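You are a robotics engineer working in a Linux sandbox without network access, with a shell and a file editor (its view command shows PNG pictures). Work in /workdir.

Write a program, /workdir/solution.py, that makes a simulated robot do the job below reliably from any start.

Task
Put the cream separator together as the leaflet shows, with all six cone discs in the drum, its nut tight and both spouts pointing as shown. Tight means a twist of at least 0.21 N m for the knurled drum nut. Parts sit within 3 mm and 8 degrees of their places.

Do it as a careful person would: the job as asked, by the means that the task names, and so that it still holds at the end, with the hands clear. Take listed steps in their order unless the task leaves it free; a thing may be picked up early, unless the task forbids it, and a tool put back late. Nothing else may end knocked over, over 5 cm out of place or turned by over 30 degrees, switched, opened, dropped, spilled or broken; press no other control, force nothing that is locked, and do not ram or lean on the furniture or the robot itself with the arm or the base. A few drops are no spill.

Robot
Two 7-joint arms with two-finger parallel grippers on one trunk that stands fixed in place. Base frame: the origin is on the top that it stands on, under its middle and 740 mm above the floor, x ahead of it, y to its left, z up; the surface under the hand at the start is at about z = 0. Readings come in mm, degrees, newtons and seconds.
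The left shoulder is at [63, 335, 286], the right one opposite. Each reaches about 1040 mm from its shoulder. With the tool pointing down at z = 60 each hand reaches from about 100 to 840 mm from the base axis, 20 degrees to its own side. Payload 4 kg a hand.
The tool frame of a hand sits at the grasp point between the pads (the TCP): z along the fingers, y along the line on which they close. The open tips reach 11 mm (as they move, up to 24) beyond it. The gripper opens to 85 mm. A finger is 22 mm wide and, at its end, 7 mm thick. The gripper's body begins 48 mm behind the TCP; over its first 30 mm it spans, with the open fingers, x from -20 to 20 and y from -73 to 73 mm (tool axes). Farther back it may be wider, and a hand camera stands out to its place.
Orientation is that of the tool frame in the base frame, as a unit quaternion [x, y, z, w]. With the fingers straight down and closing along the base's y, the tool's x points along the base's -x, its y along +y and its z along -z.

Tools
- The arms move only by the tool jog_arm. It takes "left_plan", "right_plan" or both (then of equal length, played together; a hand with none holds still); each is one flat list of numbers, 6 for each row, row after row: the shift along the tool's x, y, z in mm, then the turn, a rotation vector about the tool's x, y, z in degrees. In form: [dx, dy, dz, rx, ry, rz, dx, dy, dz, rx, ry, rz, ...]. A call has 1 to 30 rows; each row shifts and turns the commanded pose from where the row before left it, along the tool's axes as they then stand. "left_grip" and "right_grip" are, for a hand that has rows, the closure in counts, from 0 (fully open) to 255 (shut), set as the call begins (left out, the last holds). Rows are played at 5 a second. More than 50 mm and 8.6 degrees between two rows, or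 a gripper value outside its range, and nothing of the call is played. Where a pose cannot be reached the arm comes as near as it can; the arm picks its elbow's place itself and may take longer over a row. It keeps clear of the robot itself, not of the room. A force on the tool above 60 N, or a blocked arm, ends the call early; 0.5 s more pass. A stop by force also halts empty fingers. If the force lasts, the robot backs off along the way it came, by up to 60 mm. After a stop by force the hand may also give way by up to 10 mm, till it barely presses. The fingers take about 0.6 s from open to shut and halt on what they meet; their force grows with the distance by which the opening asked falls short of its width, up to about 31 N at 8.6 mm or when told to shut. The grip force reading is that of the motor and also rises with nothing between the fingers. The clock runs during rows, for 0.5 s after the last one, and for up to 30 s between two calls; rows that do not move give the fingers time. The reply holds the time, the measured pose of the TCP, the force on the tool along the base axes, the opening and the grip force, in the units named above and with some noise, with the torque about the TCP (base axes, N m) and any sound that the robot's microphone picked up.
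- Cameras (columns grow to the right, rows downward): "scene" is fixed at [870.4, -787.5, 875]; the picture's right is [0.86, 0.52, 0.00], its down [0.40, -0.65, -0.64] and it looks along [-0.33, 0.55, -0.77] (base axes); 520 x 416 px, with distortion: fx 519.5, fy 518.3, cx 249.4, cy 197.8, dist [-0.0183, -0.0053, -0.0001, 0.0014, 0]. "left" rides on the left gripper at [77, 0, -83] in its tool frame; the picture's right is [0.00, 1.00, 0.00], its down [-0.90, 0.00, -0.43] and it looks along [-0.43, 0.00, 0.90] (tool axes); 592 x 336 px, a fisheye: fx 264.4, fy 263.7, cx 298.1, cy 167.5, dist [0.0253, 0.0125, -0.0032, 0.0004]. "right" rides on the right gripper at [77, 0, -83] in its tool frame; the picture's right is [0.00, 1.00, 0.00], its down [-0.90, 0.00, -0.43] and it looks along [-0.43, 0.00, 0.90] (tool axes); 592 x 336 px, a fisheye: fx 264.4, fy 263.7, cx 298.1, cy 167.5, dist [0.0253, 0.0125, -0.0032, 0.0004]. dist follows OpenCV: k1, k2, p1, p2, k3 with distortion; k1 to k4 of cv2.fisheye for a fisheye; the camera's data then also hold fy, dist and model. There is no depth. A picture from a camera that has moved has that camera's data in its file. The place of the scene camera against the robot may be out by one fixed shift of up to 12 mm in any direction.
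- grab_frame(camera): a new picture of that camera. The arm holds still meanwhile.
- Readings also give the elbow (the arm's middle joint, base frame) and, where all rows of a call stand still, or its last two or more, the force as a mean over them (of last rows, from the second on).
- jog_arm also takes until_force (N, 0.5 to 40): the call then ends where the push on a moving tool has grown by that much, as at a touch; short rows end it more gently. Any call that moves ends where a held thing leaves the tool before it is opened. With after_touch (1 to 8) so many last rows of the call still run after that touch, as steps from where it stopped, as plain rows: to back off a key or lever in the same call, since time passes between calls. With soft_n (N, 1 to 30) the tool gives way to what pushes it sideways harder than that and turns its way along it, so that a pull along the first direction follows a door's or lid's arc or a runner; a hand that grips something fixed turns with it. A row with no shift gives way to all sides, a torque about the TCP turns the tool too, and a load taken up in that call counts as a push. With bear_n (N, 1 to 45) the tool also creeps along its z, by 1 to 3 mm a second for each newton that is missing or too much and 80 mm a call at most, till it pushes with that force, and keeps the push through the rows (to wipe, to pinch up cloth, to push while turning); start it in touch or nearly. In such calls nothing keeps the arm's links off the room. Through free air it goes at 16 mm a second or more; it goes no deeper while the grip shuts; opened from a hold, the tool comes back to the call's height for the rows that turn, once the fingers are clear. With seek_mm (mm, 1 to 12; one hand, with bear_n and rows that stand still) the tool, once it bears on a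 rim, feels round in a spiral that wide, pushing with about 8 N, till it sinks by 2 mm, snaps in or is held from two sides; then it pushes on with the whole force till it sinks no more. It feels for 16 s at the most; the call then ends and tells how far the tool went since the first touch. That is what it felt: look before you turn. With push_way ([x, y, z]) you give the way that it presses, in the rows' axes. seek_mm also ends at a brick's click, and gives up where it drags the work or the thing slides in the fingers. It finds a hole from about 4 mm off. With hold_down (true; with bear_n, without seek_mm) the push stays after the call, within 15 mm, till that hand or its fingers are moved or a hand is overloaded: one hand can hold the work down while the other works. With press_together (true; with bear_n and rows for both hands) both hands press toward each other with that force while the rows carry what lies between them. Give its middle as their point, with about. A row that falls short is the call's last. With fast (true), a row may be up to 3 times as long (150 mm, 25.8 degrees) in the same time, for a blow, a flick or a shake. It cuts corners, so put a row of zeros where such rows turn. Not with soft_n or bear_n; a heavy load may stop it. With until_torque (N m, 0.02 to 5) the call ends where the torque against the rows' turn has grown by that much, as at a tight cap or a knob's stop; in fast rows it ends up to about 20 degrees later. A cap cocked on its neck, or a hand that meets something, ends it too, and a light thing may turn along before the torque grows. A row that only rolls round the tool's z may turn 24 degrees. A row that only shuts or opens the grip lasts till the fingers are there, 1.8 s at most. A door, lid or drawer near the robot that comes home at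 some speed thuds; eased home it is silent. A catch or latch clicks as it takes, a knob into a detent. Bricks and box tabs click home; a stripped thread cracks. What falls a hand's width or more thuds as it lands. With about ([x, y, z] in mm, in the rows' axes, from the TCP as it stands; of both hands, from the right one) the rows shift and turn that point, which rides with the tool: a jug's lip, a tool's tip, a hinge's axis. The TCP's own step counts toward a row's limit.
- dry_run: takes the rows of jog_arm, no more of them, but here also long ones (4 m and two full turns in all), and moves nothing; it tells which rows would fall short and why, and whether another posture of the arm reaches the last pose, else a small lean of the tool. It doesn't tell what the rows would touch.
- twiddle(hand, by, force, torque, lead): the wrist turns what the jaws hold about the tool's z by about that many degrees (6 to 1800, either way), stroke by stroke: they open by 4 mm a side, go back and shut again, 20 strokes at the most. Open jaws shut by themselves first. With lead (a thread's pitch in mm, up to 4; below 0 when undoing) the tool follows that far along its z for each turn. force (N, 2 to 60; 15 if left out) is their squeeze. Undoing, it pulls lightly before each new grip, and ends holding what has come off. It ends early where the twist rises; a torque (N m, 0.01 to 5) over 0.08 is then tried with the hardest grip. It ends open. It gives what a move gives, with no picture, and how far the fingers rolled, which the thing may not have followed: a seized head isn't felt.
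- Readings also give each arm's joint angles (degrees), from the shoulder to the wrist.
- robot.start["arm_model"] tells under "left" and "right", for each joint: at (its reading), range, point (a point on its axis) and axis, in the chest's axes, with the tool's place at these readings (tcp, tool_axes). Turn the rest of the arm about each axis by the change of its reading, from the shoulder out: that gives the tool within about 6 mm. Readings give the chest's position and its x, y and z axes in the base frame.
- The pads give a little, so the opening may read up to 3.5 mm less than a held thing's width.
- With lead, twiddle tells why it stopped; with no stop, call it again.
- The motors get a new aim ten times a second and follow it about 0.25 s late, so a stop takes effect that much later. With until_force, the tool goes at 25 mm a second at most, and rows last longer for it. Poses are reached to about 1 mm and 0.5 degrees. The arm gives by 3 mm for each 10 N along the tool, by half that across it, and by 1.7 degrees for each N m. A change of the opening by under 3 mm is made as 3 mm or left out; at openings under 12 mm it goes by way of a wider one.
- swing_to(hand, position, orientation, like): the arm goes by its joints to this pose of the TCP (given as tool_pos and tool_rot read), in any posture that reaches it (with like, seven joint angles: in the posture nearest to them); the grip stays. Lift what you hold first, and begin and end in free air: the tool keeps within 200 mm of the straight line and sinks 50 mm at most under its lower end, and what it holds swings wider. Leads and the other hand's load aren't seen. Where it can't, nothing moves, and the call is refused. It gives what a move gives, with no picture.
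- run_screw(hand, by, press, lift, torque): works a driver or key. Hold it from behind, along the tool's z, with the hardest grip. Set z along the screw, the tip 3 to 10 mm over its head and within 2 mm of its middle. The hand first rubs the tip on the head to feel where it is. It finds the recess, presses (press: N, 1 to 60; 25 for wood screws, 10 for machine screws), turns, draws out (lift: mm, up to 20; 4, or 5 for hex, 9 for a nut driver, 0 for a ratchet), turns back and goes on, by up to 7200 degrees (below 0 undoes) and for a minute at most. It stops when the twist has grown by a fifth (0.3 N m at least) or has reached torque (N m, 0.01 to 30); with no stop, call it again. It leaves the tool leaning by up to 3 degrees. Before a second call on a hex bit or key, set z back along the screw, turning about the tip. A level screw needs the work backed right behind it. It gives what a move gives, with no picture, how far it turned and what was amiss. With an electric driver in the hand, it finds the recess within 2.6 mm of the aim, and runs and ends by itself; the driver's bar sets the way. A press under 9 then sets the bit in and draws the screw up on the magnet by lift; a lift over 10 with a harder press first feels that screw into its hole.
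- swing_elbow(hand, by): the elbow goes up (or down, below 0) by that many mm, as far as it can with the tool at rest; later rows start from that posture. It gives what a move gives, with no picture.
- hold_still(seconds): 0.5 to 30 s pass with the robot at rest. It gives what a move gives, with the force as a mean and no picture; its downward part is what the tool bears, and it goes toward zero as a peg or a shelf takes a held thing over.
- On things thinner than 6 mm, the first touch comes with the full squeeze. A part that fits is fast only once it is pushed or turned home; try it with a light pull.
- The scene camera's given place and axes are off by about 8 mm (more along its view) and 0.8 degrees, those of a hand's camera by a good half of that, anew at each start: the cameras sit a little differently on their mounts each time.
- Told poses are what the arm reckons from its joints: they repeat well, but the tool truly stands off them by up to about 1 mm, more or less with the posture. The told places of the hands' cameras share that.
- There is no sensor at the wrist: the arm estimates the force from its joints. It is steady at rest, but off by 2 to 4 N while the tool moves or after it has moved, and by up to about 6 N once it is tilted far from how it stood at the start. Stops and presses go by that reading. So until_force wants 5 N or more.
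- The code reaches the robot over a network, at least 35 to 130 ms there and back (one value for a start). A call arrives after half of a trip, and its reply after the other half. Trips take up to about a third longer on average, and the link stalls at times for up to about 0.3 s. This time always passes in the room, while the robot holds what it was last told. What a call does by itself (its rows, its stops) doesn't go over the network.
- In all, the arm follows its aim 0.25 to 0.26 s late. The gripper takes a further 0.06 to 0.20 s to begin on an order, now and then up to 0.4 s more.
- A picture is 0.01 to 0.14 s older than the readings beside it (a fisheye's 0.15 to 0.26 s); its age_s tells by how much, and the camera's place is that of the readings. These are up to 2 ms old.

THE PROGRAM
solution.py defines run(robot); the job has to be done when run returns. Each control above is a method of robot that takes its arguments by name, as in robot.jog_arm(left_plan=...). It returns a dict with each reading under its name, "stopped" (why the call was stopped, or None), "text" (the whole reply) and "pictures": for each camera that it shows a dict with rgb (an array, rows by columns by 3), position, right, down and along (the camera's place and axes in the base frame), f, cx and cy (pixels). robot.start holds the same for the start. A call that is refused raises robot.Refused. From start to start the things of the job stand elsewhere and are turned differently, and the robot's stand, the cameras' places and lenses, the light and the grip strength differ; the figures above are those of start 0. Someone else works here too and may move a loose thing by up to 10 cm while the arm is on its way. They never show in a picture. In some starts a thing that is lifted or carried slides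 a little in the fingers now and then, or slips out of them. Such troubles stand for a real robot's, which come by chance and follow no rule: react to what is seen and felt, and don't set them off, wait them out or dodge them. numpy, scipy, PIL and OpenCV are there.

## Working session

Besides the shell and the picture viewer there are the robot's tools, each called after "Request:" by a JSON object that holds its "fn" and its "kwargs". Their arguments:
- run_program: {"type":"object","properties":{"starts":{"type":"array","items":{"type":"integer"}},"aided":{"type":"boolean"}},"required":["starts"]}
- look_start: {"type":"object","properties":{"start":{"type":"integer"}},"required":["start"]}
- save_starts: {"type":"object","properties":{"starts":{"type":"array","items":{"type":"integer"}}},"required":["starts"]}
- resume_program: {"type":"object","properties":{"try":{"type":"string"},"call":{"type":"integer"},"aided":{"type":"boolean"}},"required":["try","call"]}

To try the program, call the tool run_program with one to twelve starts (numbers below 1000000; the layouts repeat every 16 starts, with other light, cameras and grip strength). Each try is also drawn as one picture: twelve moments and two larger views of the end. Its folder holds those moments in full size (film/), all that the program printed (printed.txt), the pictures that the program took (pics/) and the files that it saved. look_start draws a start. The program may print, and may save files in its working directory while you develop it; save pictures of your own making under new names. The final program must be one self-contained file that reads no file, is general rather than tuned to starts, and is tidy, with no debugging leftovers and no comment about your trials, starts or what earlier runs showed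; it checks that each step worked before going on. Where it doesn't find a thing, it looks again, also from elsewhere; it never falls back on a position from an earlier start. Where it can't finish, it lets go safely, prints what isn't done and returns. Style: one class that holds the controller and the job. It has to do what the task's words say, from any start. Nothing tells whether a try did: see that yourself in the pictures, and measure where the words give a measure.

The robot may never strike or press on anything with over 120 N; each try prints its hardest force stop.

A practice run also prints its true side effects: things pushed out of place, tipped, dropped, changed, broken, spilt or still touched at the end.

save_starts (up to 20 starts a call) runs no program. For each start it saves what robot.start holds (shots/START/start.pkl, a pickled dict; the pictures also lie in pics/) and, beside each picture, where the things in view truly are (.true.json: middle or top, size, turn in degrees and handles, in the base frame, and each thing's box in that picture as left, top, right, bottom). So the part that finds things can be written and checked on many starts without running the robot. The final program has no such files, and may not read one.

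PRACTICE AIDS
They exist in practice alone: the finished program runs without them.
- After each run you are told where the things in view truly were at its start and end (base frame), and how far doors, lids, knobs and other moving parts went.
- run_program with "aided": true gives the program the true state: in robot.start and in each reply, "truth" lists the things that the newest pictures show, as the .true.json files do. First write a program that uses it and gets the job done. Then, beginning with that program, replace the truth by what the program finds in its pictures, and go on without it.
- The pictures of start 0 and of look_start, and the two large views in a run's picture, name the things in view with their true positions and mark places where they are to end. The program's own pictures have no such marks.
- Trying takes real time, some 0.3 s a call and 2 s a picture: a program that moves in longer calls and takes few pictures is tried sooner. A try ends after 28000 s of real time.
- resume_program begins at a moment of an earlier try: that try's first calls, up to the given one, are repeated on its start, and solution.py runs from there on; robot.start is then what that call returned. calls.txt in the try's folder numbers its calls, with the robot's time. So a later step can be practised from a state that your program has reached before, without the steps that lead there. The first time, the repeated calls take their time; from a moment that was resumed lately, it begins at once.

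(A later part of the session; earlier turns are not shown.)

```bash
cd /workdir/dev; sed -n 300,700p p5_job.py
```

```text
            counts = round((WIDEST - opening) / MM_PER_COUNT)
            options[f'{self.hand}_grip'] = int(np.clip(counts, 0, 255))
        for first in range(0, len(rows), 30):
            options[f'{self.hand}_plan'] = np.ravel(rows[first:first + 30]).tolist()
            self.state = self.robot.jog_arm(**options)
            if self.load and 'left the tool' in (self.state['stopped'] or ''):
                self.load.gone = True
            if self.state['stopped'] or any(words in self.state['text'] for words in FELL_SHORT):
                return False
        return True

    def move(self, *goals, step=45, rest=0, **options):
        poses = [self.tool()]
        for goal in goals:
            poses += straight_way(self.hand, poses[-1], goal, step)
        return self.play(rows_along(poses) + [np.zeros(6)] * rest, **options)

    def settle(self, goal):
        for _ in range(2):
            change = inverse(self.tool()) @ goal
            if norm(change[:3, 3]) < 0.7 and norm(rotation_vector(change)) < 0.6:
                break
            self.move(goal, step=20, rest=1)

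    def push(self, goal, way, force):
        """Goes toward the goal till something resists; tells how far it stays short."""
        self.move(goal, step=5, until_force=force)
        return (goal - self.tool())[:3, 3] @ way

    def bear_down(self, force, rows, **options):
        down = -Z @ self.tool()[:3, :3]
        return self.play(rows, bear_n=force, push_way=down.tolist(), **options)

    def set_fingers(self, opening):
        self.play([np.zeros(6)], opening)

    def travel(self, goal, opening=None):
        """Takes the tool and its load to the goal, over everything on the way."""
        points = hand_points(self.opening())
        if opening is not None:
            points = np.vstack([points, hand_points(opening)])
        if self.load:
            skin = skin_of(SHAPES[self.load.kind])[::5]
            points = np.vstack([points, apply(self.load.held, skin)])
        hand, heights = self.hand, self.obstacles(16)
        way = way_over(hand, self.tool(), goal, heights, points)
        if not is_passable(hand, way):
            round_about = way_over(hand, self.tool(), PARKED[hand], heights, points)
            round_about += way_over(hand, PARKED[hand], goal, heights, points)
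            way = round_about if is_passable(hand, round_about) else way
        if not self.move(*way, step=49, rest=1, opening=opening):
            if self.load and self.load.gone:
                raise RuntimeError(f'the {self.load.kind} left the fingers')
            raise RuntimeError(f'the {hand} arm was stopped on its way')
        if self.sag() > 35:
            self.state = self.robot.swing_elbow(hand=hand, by=self.sag())

    def is_parked(self):
        return SIDE[self.hand] * self.tool()[1, 3] > 400 and self.tool()[2, 3] > 280

    def is_tangled(self):
        """Whether the arm has left the posture that all plans assume: elbow up, wrist bent down."""
        joints = np.array(self.state[f'{self.hand}_joint angles'])
        return self.sag() > 35 or joints[5] < 0 or np.abs(joints).max() > 172

    def park(self):
        try:
            if self.load and lean_of(self.tool()) > STEEPEST + 5:
                self.travel(upright(self.tool()))
            if not self.is_parked():
                self.travel(PARKED[self.hand])
        except RuntimeError:
            if 'out of reach' not in self.state['text']:
                raise
            self.unfold()

    def unfold(self):
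        """Swings the arm to its parking place and posture, unless that would tip a load over."""
        hand, pose = self.hand, PARKED[self.hand]
        try:
            self.state = self.robot.swing_to(
                hand=hand, like=PARKED_JOINTS[hand],
                position=(pose[:3, 3] - self.offset[hand]).tolist(),
                orientation=Rotation.from_matrix(pose[:3, :3]).as_quat().tolist())
        except self.robot.Refused:
            if not self.load:
                raise

    def use(self, hand):
        """Makes this the working hand, in a good posture and with the other one out of its way."""
        if hand != self.hand:
            self.park()
            self.hand = hand
        if self.is_tangled():
            self.park()
            self.unfold()

    def handiest(self, tools):
        """The hand that comes to its tool pose most easily; in doubt, the working one."""
        return max(HANDS, key=lambda hand: min(slack(hand, tools[hand]), 5) + (hand == self.hand))

    @contextlib.contextmanager
    def other_hand(self):
        """Lets the idle hand work for a while; the load stays where it is."""
        hand, load = self.hand, self.load
        self.hand, self.load = OTHER[hand], None
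        try:
            yield
        finally:
            self.hand, self.load = hand, load

    # ------------------------------------------------------------------ seeing

    def look(self):
        picture = self.robot.grab_frame(camera=self.hand)['pictures'][self.hand]
        tool = told_pose(picture) @ inverse(MOUNT)
        tool[:3, 3] = self.tool()[:3, 3]
        return placed(make_view(picture, self.hand, self.opening()), tool, self.mount[self.hand])

    def view_from(self, hand, tool):
        """A view from about this pose: higher or nearer if the things or the reach ask for it."""
        self.use(hand)
        heights, points = self.obstacles(20), hand_points(85)
        for _ in range(30):
            tool = raised(tool, max(25 - headroom(heights, tool, points), 0))
            if slack(hand, tool) > 0:
                self.travel(tool, WIDEST)
                break
            tool = within_reach(hand, tool, 12)
        return self.look()

    def tour(self, stations):
        return [self.view_from(hand, shift(x, y, 300) @ pointing_down(yaw))
                for hand, x, y, yaw in stations]

    def sightings(self, views, kind):
        """Where the views may show a thing, with the scores, the likeliest first."""
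        free = np.ones(MAP_SIZE, bool)
        if kind not in FIXTURES:
            taken = height_map(self.bodies(without=['leaflet']), 6)
            free = cv2.morphologyEx(taken, cv2.MORPH_CLOSE, np.ones((9, 9))) <= 12
            free &= height_map([(SHAPES['leaflet'], self.known('leaflet').pose)], 14) == 0
        free[:60] = False
        ground, others, fits = self.ground(), self.bodies(without=BOARDS), []
        for guess in candidates(layers_of(views, others), SHAPES[kind], attitudes(kind), free):
            guesses = [guess] if kind in FIXTURES else other_attitudes(views, kind, guess, others)
            fits.append(best_fit(views, kind, guesses, ground, others))
            if fits[-1][1] > CLEAR:
                break
        return ranked(fits)

    def views_round(self, place, height, turns, aside=0):
        """Views of a place from this height, at several turns of the wrist."""
        over = shift(*place[:2], height)
        hand = max(HANDS, key=lambda hand: min(slack(hand, over @ pointing_down(0)), 10)
                   + SIDE[hand] * (place[1] - self.stand[1, 3]) / 100)
        tools = [over @ pointing_down(outward(hand, place) + turned) for turned in turns]
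        return [self.view_from(hand, tool @ shift(aside, 0, 0)) for tool in tools]

    def close_views(self, place):
        """Three views of a place from close by, from different sides on which little covers it."""
        heights, points, options = self.obstacles(20), hand_points(85), []
        around, bodies = place + grid((15, 15), (15, 15), (0, 1)), self.bodies(without=BOARDS)
        leans = [0 * Z, *(lean * heading(way) for lean in (16, 32) for way in range(0, 360, 30))]
        for hand, lean, turned in itertools.product(HANDS, leans, range(-120, 121, 30)):
            level = shift(place) @ turn(lean) @ pointing_down(outward(hand, place) + turned)
            for back in range(130, 300, 20):
                tool = level @ shift(0, 0, -back)
                if headroom(heights, tool, points) > 25:
                    if slack(hand, tool) > 0 and twist(hand, tool) < 150 - norm(lean):
                        eye = (tool @ MOUNT)[:3, 3]
                        merit = -60 * hidden(around, eye, bodies).mean() - norm(lean) / 3 - back / 4
                        options.append((merit, hand, tool, eye - place))
                    break
        views = []

        def worth(option):
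            merit, hand, _, side = option
            apart = [angle_between(side, view.pose[:3, 3] - place) for view in views]
            return merit + min([32, *apart]) + 6 * (hand == self.hand)

        for _ in range(3):
            for _, hand, tool, _ in sorted(options, key=worth, reverse=True):
                if can_get_to(hand, tool, heights):
                    views.append(self.view_from(hand, tool))
                    break
        return views or self.views_round(place, 250, (-90, 0, 90))

    def spot(self, views, kind):
        """The pose of a thing if the views show it; doubtful sightings get a closer look."""
        for pose, score in self.sightings(views, kind):
            if DOUBTFUL < score < 0.55 and kind not in FIXTURES:
                closer = self.views_round(pose[:3, 3], 150, (-45, 45))
                others = self.bodies(without=BOARDS)
                guesses = [pose, *other_attitudes(closer, kind, pose, others)]
                pose, score = best_fit(closer, kind, guesses, self.ground(), others)
            if score > SURE:
                return pose
        return None

    def search(self, views, kind):
        """Looks for a thing that stands: in the views, then in new ones from all over."""
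        for views in itertools.chain([views], map(self.tour, TOURS)):
            pose = self.spot(views, kind)
            if pose is not None:
                return pose
        raise LookupError(f'the {kind} is nowhere to be seen')

    def leads(self, views, kind, done):
        """Places, other than those that are done, where the views may show a fallen part."""
        others, supports = self.bodies(without=BOARDS), [self.ground(), self.heap()]
        covers, free = [(SHAPES['stand'][1:], self.stand), *others[1:]], np.ones(MAP_SIZE, bool)
        free[:50] = free[-20:] = False
        layer, doubtful = layers_of(views, covers, self.tops()), []

        def is_new(pose):
            return all(norm((middle_of(kind, pose) - old)[:2]) > 12 for old in done)

        guesses = candidates(layer, main_body(kind), fallen_attitudes(kind), free)
        for guess in filter(is_new, guesses):
            nearest = nearest_views(views, guess, 3)
            pose, score = fit_anyhow(nearest, kind, middle_of(kind, guess), 18, supports, others)
            if score > CLEAR and is_new(pose):
                yield middle_of(kind, pose)
            elif score > DOUBTFUL:
                doubtful.append((pose, score))
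        yield from (middle_of(kind, pose) for pose, _ in ranked(doubtful)[:3] if is_new(pose))

    def examine(self, kind, place, extent, support):
        """Fits a part, in whatever attitude, to three close views of a place."""
        views, others = self.close_views(place), self.bodies(without=BOARDS)
        pose, score = fit_anyhow(views, kind, place, extent, [support, self.heap()], others)
        level = rests(SHAPES[kind], pose, self.ground())[:2][-1]
        if gap(SHAPES[kind], pose, level) < 3:
            pose = refine(views, SHAPES[kind], level, FLAT, others, (3, 2))[0]
        score *= blackness(views, kind, pose, others)
        return pose, score - 0.6 * max(showing_through(views, SHAPES[kind], pose, others) - 0.2, 0)

    def likely_spots(self, step, place):
        """Where a lost part may be: on the machine, round the place of its loss, then all over."""
        seat, ground, done = raised(self.stand @ step.seat, step.proud), self.ground(), []
        level = apply(seat, skin_of(SHAPES[step.kind]))[:, 2].min()
        on_machine = middle_of(step.kind, seat), 36, np.full(MAP_SIZE, level)
        over_machine = norm((place - seat[:3, 3])[:2]) < 60
        if over_machine:
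            yield on_machine
        for stations in (None, *TOURS):
            views = (self.tour(stations) if stations
                     else self.views_round(place, 250, (-120, 0, 120), 50))
            for lead in self.leads(views, step.kind, done):
                done.append(lead)
                yield lead, 10, ground
            if not (stations or over_machine):
                yield np.r_[place[:2], 25], 36, ground
                yield on_machine

    def hunt(self, step, place):
        """Looks for a part that may lie anyhow, till it shows clearly or there is nowhere left."""
        pose, score = None, 0
        for spot in self.likely_spots(step, place):
            pose, score = best_of((pose, score), self.examine(step.kind, *spot))
            if score > CLEAR:
                break
        if score < SURE:
            raise LookupError(f'the {step.kind} is nowhere to be seen')
        return pose

    def retrieve(self, step):
        """Finds a lost part. One that fell onto its seat counts as let go there."""
        pose = self.hunt(step, self.lost.place)
        if self.lost.release and misfit(step, inverse(self.stand) @ pose) < step.proud + 10:
            self.released = self.lost.release
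        else:
            self.things.insert(0, SimpleNamespace(kind=step.kind, pose=pose, fallen=True))
        self.lost = None

    def calibrate_hand(self, known):
        """Views the stand at three turns of the wrist, which tells how the camera is mounted.

        It also tells how far the tool is off its readings, along the axes on which the stand's
        place is known already.
        """
        foot = self.stand[:3, 3] * (1, 1, 0)
        middle, views = outward(self.hand, foot), []
        over = shift(foot - 25 * heading(middle) + 195 * Z)
        for turned in (-120, 0, 120):
            self.travel(over @ pointing_down(middle + turned))
            views.append(self.look())
        guess = nudged(views, SHAPES['stand'], self.stand, (), grid((10, 1), (10, 1), (6, 2)))
        mount, stand = calibrate(views, guess, self.mount[self.hand])
        score = min(refine([view], SHAPES['stand'], stand, [0.01] * 6, (), [2])[1]
                    for view in views)
        if score < DOUBTFUL:
            self.park()
            raise RuntimeError('the stand is not where it was')
        offset = np.clip(foot - stand[:3, 3], -6, 6) * known
        self.mount[self.hand], self.offset[self.hand] = mount, offset
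        self.stand = shift(offset) @ stand
        return score

    def survey(self):
        """Finds the stand, calibrates both hands on it, then finds all the rest."""
        self.stand, self.things = None, []
        for self.hand in HANDS:
            self.mount[self.hand], self.offset[self.hand] = MOUNT, np.zeros(3)
            self.unfold()
        views = self.tour(TOURS[0])

        def corrected():
            return [placed(view, shift(self.offset[view.hand]) @ view.tool, self.mount[view.hand])
                    for view in views]

        for hand in HANDS:
            self.mount[hand] = mount_from_pads([view for view in views if view.hand == hand])
        self.stand = self.search(corrected(), 'stand')
        for hand, known in zip(HANDS, (Z, X + Y + Z)):
            self.use(hand)
            self.calibrate_hand(known)
        views = corrected()
        for kind in FIXTURES[1:] + LOOSE_PARTS:
            pose = self.search(views, kind)
            for name, offset in ON_RACK if kind == 'full rack' else [(kind, np.eye(4))]:
                self.remember(name, pose @ offset)

    def locate(self, thing):
        """Measures a part from close by; tells how far it is from where it was thought to be."""
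        views, shape, others = [self.look()], SHAPES[thing.kind], self.bodies(thing, BOARDS)
        turns = np.outer(range(-12, 13, 3) if thing.kind == 'crank' else [0], Z)
        offsets = grid(*[(5 if thing.fallen else 12, 1)] * 2, (0, 1))
        guess = nudged(views, shape, thing.pose, others, offsets, turns)
        if thing.fallen:
            pose, score = rated(views, shape, guess, FLAT, others)
        else:
            pose, score = best_fit(views, thing.kind, [guess], self.ground(), others)
            if 'spout' in thing.kind and score > SURE:
                pose, score = aimed(views, thing.kind, pose, others)
        if score < (DOUBTFUL if thing.fallen else SURE):
            self.mislay(thing)
            raise RuntimeError(f'the {thing.kind} is no longer where it was')
        before, thing.pose = thing.pose, pose
        return gap(shape, before, pose)

    def mislay(self, thing):
        self.forget(thing)
        self.lose(thing.pose)

    def sight_machine(self, view, others):
        """Measures the stand, which is loose, and tells how well it shows: 0 if it does not."""
        whole = merged((shape, inverse(self.stand) @ pose) for shape, pose in self.machine())
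        on_table, yaws = raised(self.stand, -self.stand[2, 3]), np.outer(range(-9, 10, 3), Z)

        def fitted(guess, across, up, yaw, reaches=(3, 2, 2)):
            spread = (across, across, up, 0.02, 0.02, yaw)
            return refine([view], whole, guess, spread, others, reaches)

        pose, score = fitted(on_table, 1, 0.3, 0.5, (3, 2))
        if lean_of(view.tool) > STEEPEST:
            # Seen from the side, it also shows by how much the arm mistakes its own height.
            guess = nudged([view], whole, on_table, others, grid((4, 1), (4, 1), (5, 1)), toll=TOLL)
            moved, shown = fitted(guess, 1.5, 2, 0.5)
            if shown > score + 0.05:
                pose, score = moved, shown
        for extents, good in (([16], 0.42), ([110, 16], 0.33)):
            if score < good:
                guess = on_table
                for extent in extents:
                    offsets = grid(*[(extent, 1 + extent // 100)] * 2, (0, 1))
                    guess = nudged([view], whole, guess, others, offsets, yaws)
                moved, shown = fitted(guess, 2, 0.3, 4)
                if shown > max(score, 0.4):
                    pose, score = moved, shown
        if score < DOUBTFUL:
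            return 0
        self.stand = pose
        if norm(self.drift()) > 5:
            self.axis = pose[:3, 3]
        elif not any(part.kind in STACKED for part in self.fitted):
            self.axis = self.axis + 0.4 * self.drift()
        return score

    def find_machine(self):
        """Measures the stand with the hand that is empty."""
        self.park()
        with self.other_hand():
            for turned in (0, -70, 70):
                if self.sight_machine(self.view_of_stand(turned), []) > 0.4:
                    return self.park()
            self.park()
        raise RuntimeError('the stand is not where it was')

    def view_of_stand(self, turned):
        yaw = outward(self.hand, self.stand[:3, 3]) + turned
        return self.view_from(self.hand, shift(self.stand[:3, 3]) @ pointing_down(yaw))

    def sight_load(self, view, swivel):
        """Measures how the part sits between the fingers, and tells how well it shows."""
        kind, others = self.load.kind, self.bodies(without=BOARDS)
        pads = view.tool @ shift(0, 0, tip_reach(self.load.grip.width) - 5)
        shape, before = SHAPES[kind], view.tool @ self.load.held
        axes, pinch, rock = pads[:3, :3].T, pads[:3, 3], 1
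        if kind == 'crank' and self.load.grip.to_seat:
```

```bash
cd /workdir/dev; sed -n 700,1125p p5_job.py
```

```text
        if kind == 'crank' and self.load.grip.to_seat:
            # Its flat arm can slide and swivel between the pads, but it stays square to them.
            before, rock = turn(swing(before[:3, 2], -axes[1]), pinch) @ before, 0.05
        spread = (2, 1, 1, rock, swivel, min(swivel, rock))
        pose, score = refine([view], shape, before, spread, others, (4, 2, 2), pads)
        tilted = grid((2, 1), (1, 1), (2, 1)), grid((9 * rock, 3), (2 * swivel, 3), (6 * rock, 3))
        slid = grid((14, 1), (0, 1), (14, 1)), grid((0, 1), (8 * swivel, 4), (0, 1))
        bar = score + (0.06 if score > SURE else 0.03)
        for offsets, turns in [] if score > CLEAR else [tilted] if score > SURE else [tilted, slid]:
            guess = nudged([view], shape, before, others, offsets @ axes, turns @ axes, pinch, TOLL)
            fit = refine([view], shape, guess, spread, others, (3, 2, 2), pads)
            worth = fit[1] - TOLL * norm(apply(fit[0] @ inverse(before), pinch) - pinch)
            if worth > bar:
                (pose, score), bar = fit, worth
        if score < 0.28:
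            self.load.unseen += 1
            self.load.gone |= kind == 'sealing ring'
            raise RuntimeError(f'the {kind} does not show between the fingers')
        if 'spout' in kind:
            turned, shown = aimed([view], kind, pose, others)
            pose = turned if shown > SURE else pose
        self.load.held = inverse(view.tool) @ pose
        return score

    def sight_both(self, step):
        """Measures the load, and the stand behind it."""
        view, stood = self.look(), self.stand
        self.sight_load(view, self.load.grip.swivel)
        shown = self.sight_machine(view, [(SHAPES[step.kind], view.tool @ self.load.held)])
        if not (shown or self.load.blind):
            self.find_machine()
            self.load.blind = True
            raise RuntimeError(f'the stand did not show past the {step.kind}')
        if norm((self.stand - stood)[:3, 3]) > 20:
            raise RuntimeError('the stand has been moved')

    def sight_offered(self, thing, views):
        """Measures a part that is held out, in views of both hands."""
        shape, (offering, taking) = SHAPES[thing.kind], views
        others = [*self.machine(), *offering.hand_bodies, *taking.hand_bodies]
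        guess = nudged(views, shape, thing.pose, others, grid(*[(4.5, 1.5)] * 3))
        pose, score = refine(views, shape, guess, (3, 3, 3, 4, 4, 4), others, (4, 3, 2))
        if score < DOUBTFUL:
            raise RuntimeError(f'the {thing.kind} does not show to the other hand')
        thing.pose = pose
        return score

    def sight_seated(self, step, height=0):
        """Measures a part that was let go at its seat; in doubt, looks from elsewhere too."""
        shape, spread, views = SHAPES[step.kind], (1, 1, 2, 2, 2, 4), []
        for turned in (None, -50, 50):
            at_hand = turned is None and norm((self.tool() - self.stand)[:2, 3]) < 150
            views.append(self.look() if at_hand else self.view_of_stand(turned or 0))
            self.sight_machine(views[-1], [(shape, raised(self.stand @ step.seat, height))])
            seat, others = raised(self.stand @ step.seat, height), self.machine()
            if step.kind == 'sealing ring':
                seat = darkest(views, seat, others)
            pose, score = refine(views, shape, seat, spread, others, (4, 3, 2), seat)
            if score < 0.48:
                offsets = grid((3, 1), (3, 1), (7, 1)) + (6 - height / 2) * Z
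                tilts = grid((8, 2), (8, 2), (0, 1))
                guess = nudged(views, shape, seat, others, offsets, tilts, toll=TOLL)
                askew, shown = refine(views, shape, guess, spread, others, (3, 2, 2), guess)
                if shown - TOLL * norm((askew - seat)[:3, 3]) > score:
                    pose, score = askew, shown
            if 'spout' in step.kind and score > 0.4:
                pose, score = aimed(views, step.kind, pose, others)
            score *= blackness(views, step.kind, pose, others)
            off = misfit(step, inverse(self.stand) @ raised(pose, -height))
            if score > 0.4 and (off < step.leeway + height / 2 or len(views) > 1):
                return pose
        self.lose(self.stand, self.released)
        raise RuntimeError(f'the {step.kind} does not show in its place')

    # ------------------------------------------------------------------ picking up

    def way_in(self, step):
        return self.stand[:3, :3] @ step.way

    def seat_for(self, step, held, yaw, before=0):
        """The tool's pose that puts a part held like this on its seat, or so far before it."""
        tool = self.stand @ step.seat @ inverse(held)
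        if step.round:
            tool = turn(Z * (yaw - bearing(tool[:3, 0])), self.stand[:3, 3]) @ tool
        return shift(-self.way_in(step) * before) @ tool

    def yaw_at_stand(self, hand, step, grip, held, heights):
        """The wrist's yaw that suits a part held like this best at the stand, and its merit."""
        middle, points, options = outward(hand, self.stand[:3, 3]), hand_points(grip.width), []
        if not grip.to_seat:
            return NO_WAY, middle
        top = max(apply(pose, skin_of(shape))[:, 2].max() for shape, pose in self.machine()[-2:])
        over = max(step.entry, top - step.seat[2, 3]) + 22 if step.way[2] else step.entry + 7
        for turned in range(-135, 136, 15) if step.round else [0]:
            poses = [self.seat_for(step, held, middle + turned, before) for before in (0, over)]
            spare = min(min(slack(hand, pose), headroom(heights, pose, points), 10)
                        for pose in poses)
            options.append((spare - abs(turned) / 60 if spare >= 0 else NO_WAY, middle + turned))
        return max(options)

    def judge(self, step, thing=None):
        """A function that tells how well a grasp of a part suits a hand at the stand."""
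        heights, merits = height_map(self.bodies(thing)[len(self.machine()):], 6), {}

        def merit_at_stand(hand, grip, grasp):
            held = inverse(grasp)
            key = (hand, grip.to_seat, *(held[:, 2:] if step.round else held).round(2).ravel())
            if key not in merits:
                merits[key] = self.yaw_at_stand(hand, step, grip, held, heights)[0]
            return merits[key]

        return merit_at_stand

    def plans(self, step, thing):
        """Each hand, grasp and opening of the fingers with which a part can be picked up."""
        posts = [(SHAPES[other.kind], other.pose) for other in self.things if other.kind in POSTS
                 and norm((other.pose - thing.pose)[:2, 3]) > 8]
        around = self.bodies(thing, POSTS) + posts
        maps = [height_map(around, margin) for margin in (2, 6, 12)]
        skin = apply(thing.pose, skin_of(SHAPES[thing.kind]))
        merit_at_stand = self.judge(step, thing)
        options = [*grasps(step), *(rescue_grasps(step.kind, thing.pose) if thing.fallen else ())]
        for hand, play, (grip, grasp, way, awkward) in itertools.product(HANDS, (18, 9), options):
            tool, up, wide = thing.pose @ grasp, thing.pose[:3, :3] @ way, opened(grip, play)
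            if (up[2] < 0.2 or lean_of(tool) > STEEPEST or slack(hand, tool) < 0
                    or lean_of(tool) > 35 and twist(hand, tool) > 110):
                continue
            points = np.vstack([hand_points(wide), hand_points(grip.width)])
            depth = (skin @ up).max() - (apply(tool, points) @ up).min()
            above = shift(up * max(depth + 22, 32)) @ tool
            ease = min(min(slack(hand, pose), arm_room(maps[0], hand, pose) / 2)
                       for pose in (tool, above))
            room = sum(headroom(heights, tool, points) + grip.press > 0.5
                       and headroom(heights, above, points) > 0.5 for heights in maps)
            if ease < 0 or not room:
                continue
            yaw, at_stand = bearing(tool[:3, 0]), merit_at_stand(hand, grip, grasp)
            repeats = sum(old.hand == hand and abs(wrap(old.yaw - yaw)) < 25 for old in self.tried)
            merit = (at_stand + min(ease, 10) + 8 * room + play / 2 - 0.7 * awkward - 3 * repeats
                     - abs(wrap(yaw - outward(hand, tool[:3, 3]))) / 40 + 0.5 * (hand == self.hand))
            yield SimpleNamespace(merit=merit, hand=hand, grip=grip, grasp=grasp, wide=wide,
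                                  yaw=yaw, direct=at_stand > NO_WAY, back=inverse(tool) @ above)

    def plan(self, step, thing):
        """The best of the plans; for a fallen part, one that lets the other hand take over."""
        plans = sorted(self.plans(step, thing), key=lambda plan: -plan.merit)
        heights, sorts = height_map(self.bodies(), 16), {}
        for plan in plans:
            sort = (plan.hand, plan.grip.width, plan.grip.tips, *(4 * plan.grasp[2, :3]).round())
            above = thing.pose @ plan.grasp @ plan.back
            if sort not in sorts and can_get_to(plan.hand, above, heights):
                sorts[sort] = plan
                if (plan.direct or plan.grip in step.grips
                        or self.meeting(step, plan.hand, plan.grip, inverse(plan.grasp))):
                    return plan
        return next(iter(sorts.values() or ([] if thing.fallen else plans)), None)

    def meeting(self, step, giver, held_by, held):
        """A plan for the other hand to take a part that is held so, with the part's pose for it."""
        hand, skin, plans = OTHER[giver], skin_of(SHAPES[step.kind])[::3], []
        merit_at_stand, heights = self.judge(step), height_map(self.bodies(), 30)
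        for play, (grip, grasp, _, awkward) in itertools.product((18, 9), grasps(step)):
            wide = opened(grip, play)
            if wide > grip.width + 8 and angle_between((held @ grasp)[:3, 2], Z) > 70:
                merit = merit_at_stand(hand, grip, grasp) + play - 0.7 * awkward
                plans.append(SimpleNamespace(merit=merit, hand=hand, grip=grip, grasp=grasp,
                                             wide=wide, back=shift(0, 0, -60)))
        found = []
        for plan in sorted(plans, key=lambda plan: -plan.merit):
            if len(found) > 8 or found and plan.merit < found[0].merit - 30:
                break
            if not (fouls(plan.wide, apply(inverse(plan.grasp), skin))
                    or hands_clash(held @ plan.grasp, held_by.width, (plan.wide, plan.grip.width))):
                tools = {giver: inverse(held), hand: plan.grasp}
                poses = [(pose, ease) for pose, ease in meeting_poses(step.kind, tools)
                         if all(headroom(heights, pose @ tool, hand_points(85)) > 30
                                for tool in tools.values())]
                if poses:
                    plan.pose, ease = best_of(*poses)
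                    plan.merit += ease
                    found.append(plan)
        return max(found, key=lambda plan: plan.merit, default=None)

    def ways_to_drag(self, thing):
        """Fingertips' poses on a part and ways from there, with how crowded it is at the end."""
        shape, points = SHAPES[thing.kind], hand_points(0)
        middle = middle_of(thing.kind, thing.pose)
        skin, top = apply(thing.pose, skin_of(shape)[::3]), height_map([(shape, thing.pose)], 4)
        bare, near, far = (height_map(self.bodies(thing), margin) for margin in (0, 4, 40))
        lowest = min(headroom(bare, np.eye(4), skin), 0) - 3
        for hand, direction, lean in itertools.product(HANDS, range(0, 360, 20), (0, 15, 30)):
            way = heading(direction)
            attitude = turn(np.cross(Z, way) * lean) @ pointing_down(outward(hand, middle))
            tool = shift(middle) @ attitude
            tool = raised(tool, -headroom(top, tool, points))
            if all(slack(hand, step @ tool) > 0 and headroom(near, step @ tool, points) > -2
                   and headroom(bare, step, skin) > lowest
                   for step in (shift(way * length) for length in range(0, DRAG + 1, 10))):
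                outlying = norm((middle + DRAG * way - (500, -100, 0)) * (1, 0.3, 0)) / 8
                yield far[cells_of(skin + DRAG * way)].mean() + outlying + lean / 5, hand, tool, way

    def drag(self, thing):
        """Draws a part that no hand can take toward the open table."""
        levels = apply(thing.pose, skin_of(SHAPES[thing.kind]))[:, 2]
        heights = height_map(self.bodies(), 16)
        for _, hand, tool, way in sorted(self.ways_to_drag(thing), key=lambda option: option[0]):
            if levels.min() < 40 and can_get_to(hand, raised(tool, 12), heights):
                self.use(hand)
                self.travel(raised(tool, 12), 0)
                self.push(raised(tool, -np.ptp(levels)), -Z, 6)
                stroke = [shift(way * length) @ self.tool() for length in range(0, DRAG + 1, 5)]
                self.bear_down(4, rows_along(stroke))
                self.move(raised(self.tool(), levels.max() + 50 - self.tool()[2, 3]), step=25)
                return

    def approach(self, step):
        """Brings a hand before the part and measures it; gives the part and the plan for it."""
        thing = self.known(step.kind)
        for _ in range(3):
            plan = self.plan(step, thing)
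            if plan is None:
                if thing.fallen:
                    self.drag(thing)
                self.mislay(thing)
                break
            self.tried.append(plan)
            self.use(plan.hand)
            self.travel(thing.pose @ plan.grasp @ plan.back, plan.wide)
            if self.locate(thing) < 5:
                return thing, plan
        raise RuntimeError(f'no hand can take the {step.kind} as it lies')

    def close_on(self, thing, plan):
        """Moves the open fingers round a part and shuts them; gives the load that this makes."""
        tool = thing.pose @ plan.grasp
        above = tool @ plan.back
        self.move(above, step=20)
        if self.push(tool, unit((tool - above)[:3, 3]), 10) > 4:
            self.move(above, step=20)
            raise RuntimeError(f'the fingers met something on their way to the {thing.kind}')
        self.settle(tool)
        if thing.kind == 'sealing ring':
            self.pinch_lightly(55.6)
        else:
            self.set_fingers(0)
        if not self.holds(plan.grip):
            self.set_fingers(plan.wide)
            self.move(above, step=20)
            raise RuntimeError(f'the fingers did not close on the {thing.kind}')
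        return SimpleNamespace(
            kind=thing.kind, grip=plan.grip, back=plan.back, held=inverse(self.tool()) @ thing.pose,
            source=thing, places=[], gone=False, blind=False, unseen=0, offers=0, leniency=0)

    def pick(self, step):
        thing, plan = self.approach(step)
        self.load, by_rescue = self.close_on(thing, plan), plan.grip not in step.grips
        self.forget(thing)
        if step.kind == 'sealing ring':
            self.lift_ring(step)
        way = unit(self.tool()[:3, :3] @ plan.back[:3, 3]) if thing.fallen and not by_rescue else Z
        if not self.move(shift(32 * way) @ self.tool(), step=16) or not self.carries():
            raise RuntimeError(f'the {step.kind} did not come up')
        if by_rescue:
            self.sight_load(self.look(), 4)

    def pinch_lightly(self, opening):
        """Closes on soft rubber again and again, till the motor only just feels it."""
        for _ in range(14):
            forces = []
            for _ in range(3):
                self.set_fingers(opening)
                forces.append(self.state[f'{self.hand}_finger_force'])
            if 0.25 < np.mean(forces) < 0.8:
                return
            opening += 0.33 * np.sign(np.mean(forces) - 0.5)
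            self.set_fingers(opening + 5)

    def lift_ring(self, step):
        """Lifts the ring a little; if it has slid down the pads, it is put back for a new grip."""
        low, shape = self.tool(), SHAPES[step.kind]
        self.move(raised(low, 16))
        view, others = self.look(), self.bodies(without=BOARDS)
        wanted = view.tool @ self.load.held
        guess = nudged([view], shape, raised(wanted, -8), others, grid((3, 1), (3, 1), (9, 1)))
        pose, score = refine([view], shape, guess, (2, 2, 2, 2, 2, 0.1), others, (3, 2, 2))
        sunk = (wanted - pose)[2, 3]
        if score > 0.35 and sunk < 3.5 and tilt_of(inverse(wanted) @ pose) < 8:
            return
        self.move(raised(low, np.clip(sunk + 4, 0, 16)), step=8, rest=1)
        self.things.insert(0, self.load.source)
        self.let_go()
        self.move(raised(low, 35))
        raise RuntimeError('the sealing ring slid in the fingers')

    # ------------------------------------------------------------------ changing the grip

    def regrip(self, step):
        """Gives up a grip that is of no use at the stand: to the other hand or to the table."""
        load, plan = self.load, None
        if load.grip not in step.grips and load.offers < 3:
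            load.offers += 1
            plan = self.meeting(step, self.hand, load.grip, load.held)
        if plan:
            self.hand_over(plan)
        else:
            self.set_down(step)

    def hand_over(self, plan):
        """Holds the load out; lets go only once the other hand has it."""
        self.travel(plan.pose @ inverse(self.load.held))
        self.sight_load(self.look(), 4)
        load, offering = self.load, self.tool()
        thing = SimpleNamespace(kind=load.kind, pose=offering @ load.held)
        with self.other_hand():
            self.use(self.hand)
            self.travel(stood_back(self.hand, thing.pose @ plan.grasp), plan.wide)
            self.move(thing.pose @ plan.grasp @ plan.back, step=25, rest=1)
            taking = self.look()
        self.sight_offered(thing, [self.look(), taking])
        load.held = inverse(offering) @ thing.pose
        with self.other_hand():
            taken = self.close_on(thing, plan)
        self.let_go()
        self.hand, self.load = plan.hand, taken
        self.clear_other_hand()
        self.sight_load(self.look(), 4)

    def clear_other_hand(self):
        with self.other_hand():
            if not self.is_parked():
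                tool = self.tool()
                self.move(tool @ shift(0, 0, -65), stood_back(self.hand, tool), step=20)
                self.park()

    def clear_places(self, kind, rest, margin):
        """For each bare place on the table, the nearest to the stand first, a part's poses."""
        skin, heights = apply(rest, skin_of(SHAPES[kind])[::5]), height_map(self.bodies(), margin)
        places = grid((175, 25), (500, 25), (0, 1)) + (475, -75, 0)
        for place in sorted(places, key=lambda p: norm(p - self.stand[:3, 3] + 60 * X)):
            poses = [shift(place) @ turn(Z * yaw) for yaw in range(0, 360, 20)]
            poses = [pose @ rest for pose in poses
                     if not heights[cells_of(apply(pose, skin))].any()]
            if poses and all(norm(place[:2] - old) > 70 for old in self.load.places):
                yield poses

    def place_for_load(self, step, for_good):
        """A pose for the load on the bare table, if possible one from which it can be put on."""
        hand, held, heights = self.hand, self.load.held, height_map(self.bodies(), 8)
        points = hand_points(opened(self.load.grip))

        def ease(pose):
            tool = pose @ inverse(held)
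            poses = tool, tool @ self.load.back
            room = min(*(headroom(heights, pose, points) + 1 for pose in poses),
                       arm_room(heights, hand, tool))
            return (min(*(slack(hand, pose) for pose in (*poses, raised(tool, 60))), 100 * room, 10)
                    - twist(hand, tool) * (1 + lean_of(tool) / 10) / 60)

        def leads_to_seat(pose):
            plan = self.plan(step, SimpleNamespace(kind=step.kind, pose=pose, fallen=False))
            return plan and plan.direct

        for rest, meant in ways_to_leave(self.load):
            places = itertools.chain.from_iterable(
                itertools.islice(self.clear_places(step.kind, rest, margin), 120)
                for margin in ((30, 14) if meant else (45, 25)))
            poses = (pose for pose in (max(poses, key=ease) for poses in places) if ease(pose) > 0)
            for pose in itertools.islice(poses, 40):
                if for_good or not meant or leads_to_seat(pose):
                    return pose
        raise LookupError(f'there is no room to put the {step.kind} down')

    def set_down(self, step, for_good=False):
        """Puts the load on the table; one that may have toppled there has to be looked for."""
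        pose, load = self.place_for_load(step, for_good), self.load
        load.places.append(pose[:2, 3])
        self.travel(raised(pose @ inverse(load.held), 20))
        self.push(raised(pose @ inverse(load.held), -8), -Z, 6)
        self.let_go()
        self.remember(step.kind, pose)
        self.things.insert(0, self.things.pop())
        self.move(self.tool() @ load.back, step=20, rest=1)
        if (is_tipped(pose) or load.unseen > 1) and not for_good:
            self.mislay(self.things[0])
            self.move(raised(self.tool(), 70))

    def let_go(self):
        self.set_fingers(opened(self.load.grip))
        self.load = None

    # ------------------------------------------------------------------ putting on

    def shift_for_room(self, step):
        """How the bare stand has to be slid, if at all, for the crank and a hand to come in."""
        grip, around = step.grips[0], self.bodies(self.known('crank'))[1:]
        held = inverse(crank_grasp(grip.leans[0]))
        body = np.vstack([hand_points(grip.width), apply(held, skin_of(SHAPES['crank']))])
        tools = [raised(self.seat_for(step, held, 0, before), up)
                 for before, up in ((0, 0), (step.entry + 3, 0), (step.entry + 15, 5))]
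        table, foot = height_map(self.bodies()[1:], 2), apply(self.stand, skin_of(SHAPES['stand']))

        def has_room(offset, heights, ease):
            return any(all(slack(hand, shift(offset) @ tool) > ease
                           and headroom(heights, shift(offset) @ tool, body) > 2 for tool in tools)
                       for hand in ([self.hand] if self.load else HANDS))

        def is_free(offset):
            return all(headroom(table, shift(way), foot) > -1
                       for way in np.linspace(4 * unit(offset), offset, 12))

        near, far = (height_map(around, margin) for margin in (3, 12))
        offsets = sorted(grid((120, 8), (120, 8), (0, 1)), key=norm)
        for heights, ease in [] if has_room(0 * Z, near, 0) else [(far, 6), (near, 0)]:
            for offset in offsets:
                if has_room(offset, heights, ease) and is_free(offset):
                    return offset
        return 0 * Z

    def slide_stand(self, offset):
        """Slides the bare stand, holding it by its shaft: pushed any higher it would tip."""
        grip = BY_THE_SHAFT
        plan = SimpleNamespace(grip=grip, grasp=shaft_grasp(self.hand, self.stand),
                               wide=opened(grip, 18), back=shift(0, 0, -70))
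        self.use(self.hand)
        self.travel(self.stand @ plan.grasp @ plan.back, plan.wide)
        self.sight_machine(self.look(), [])
```

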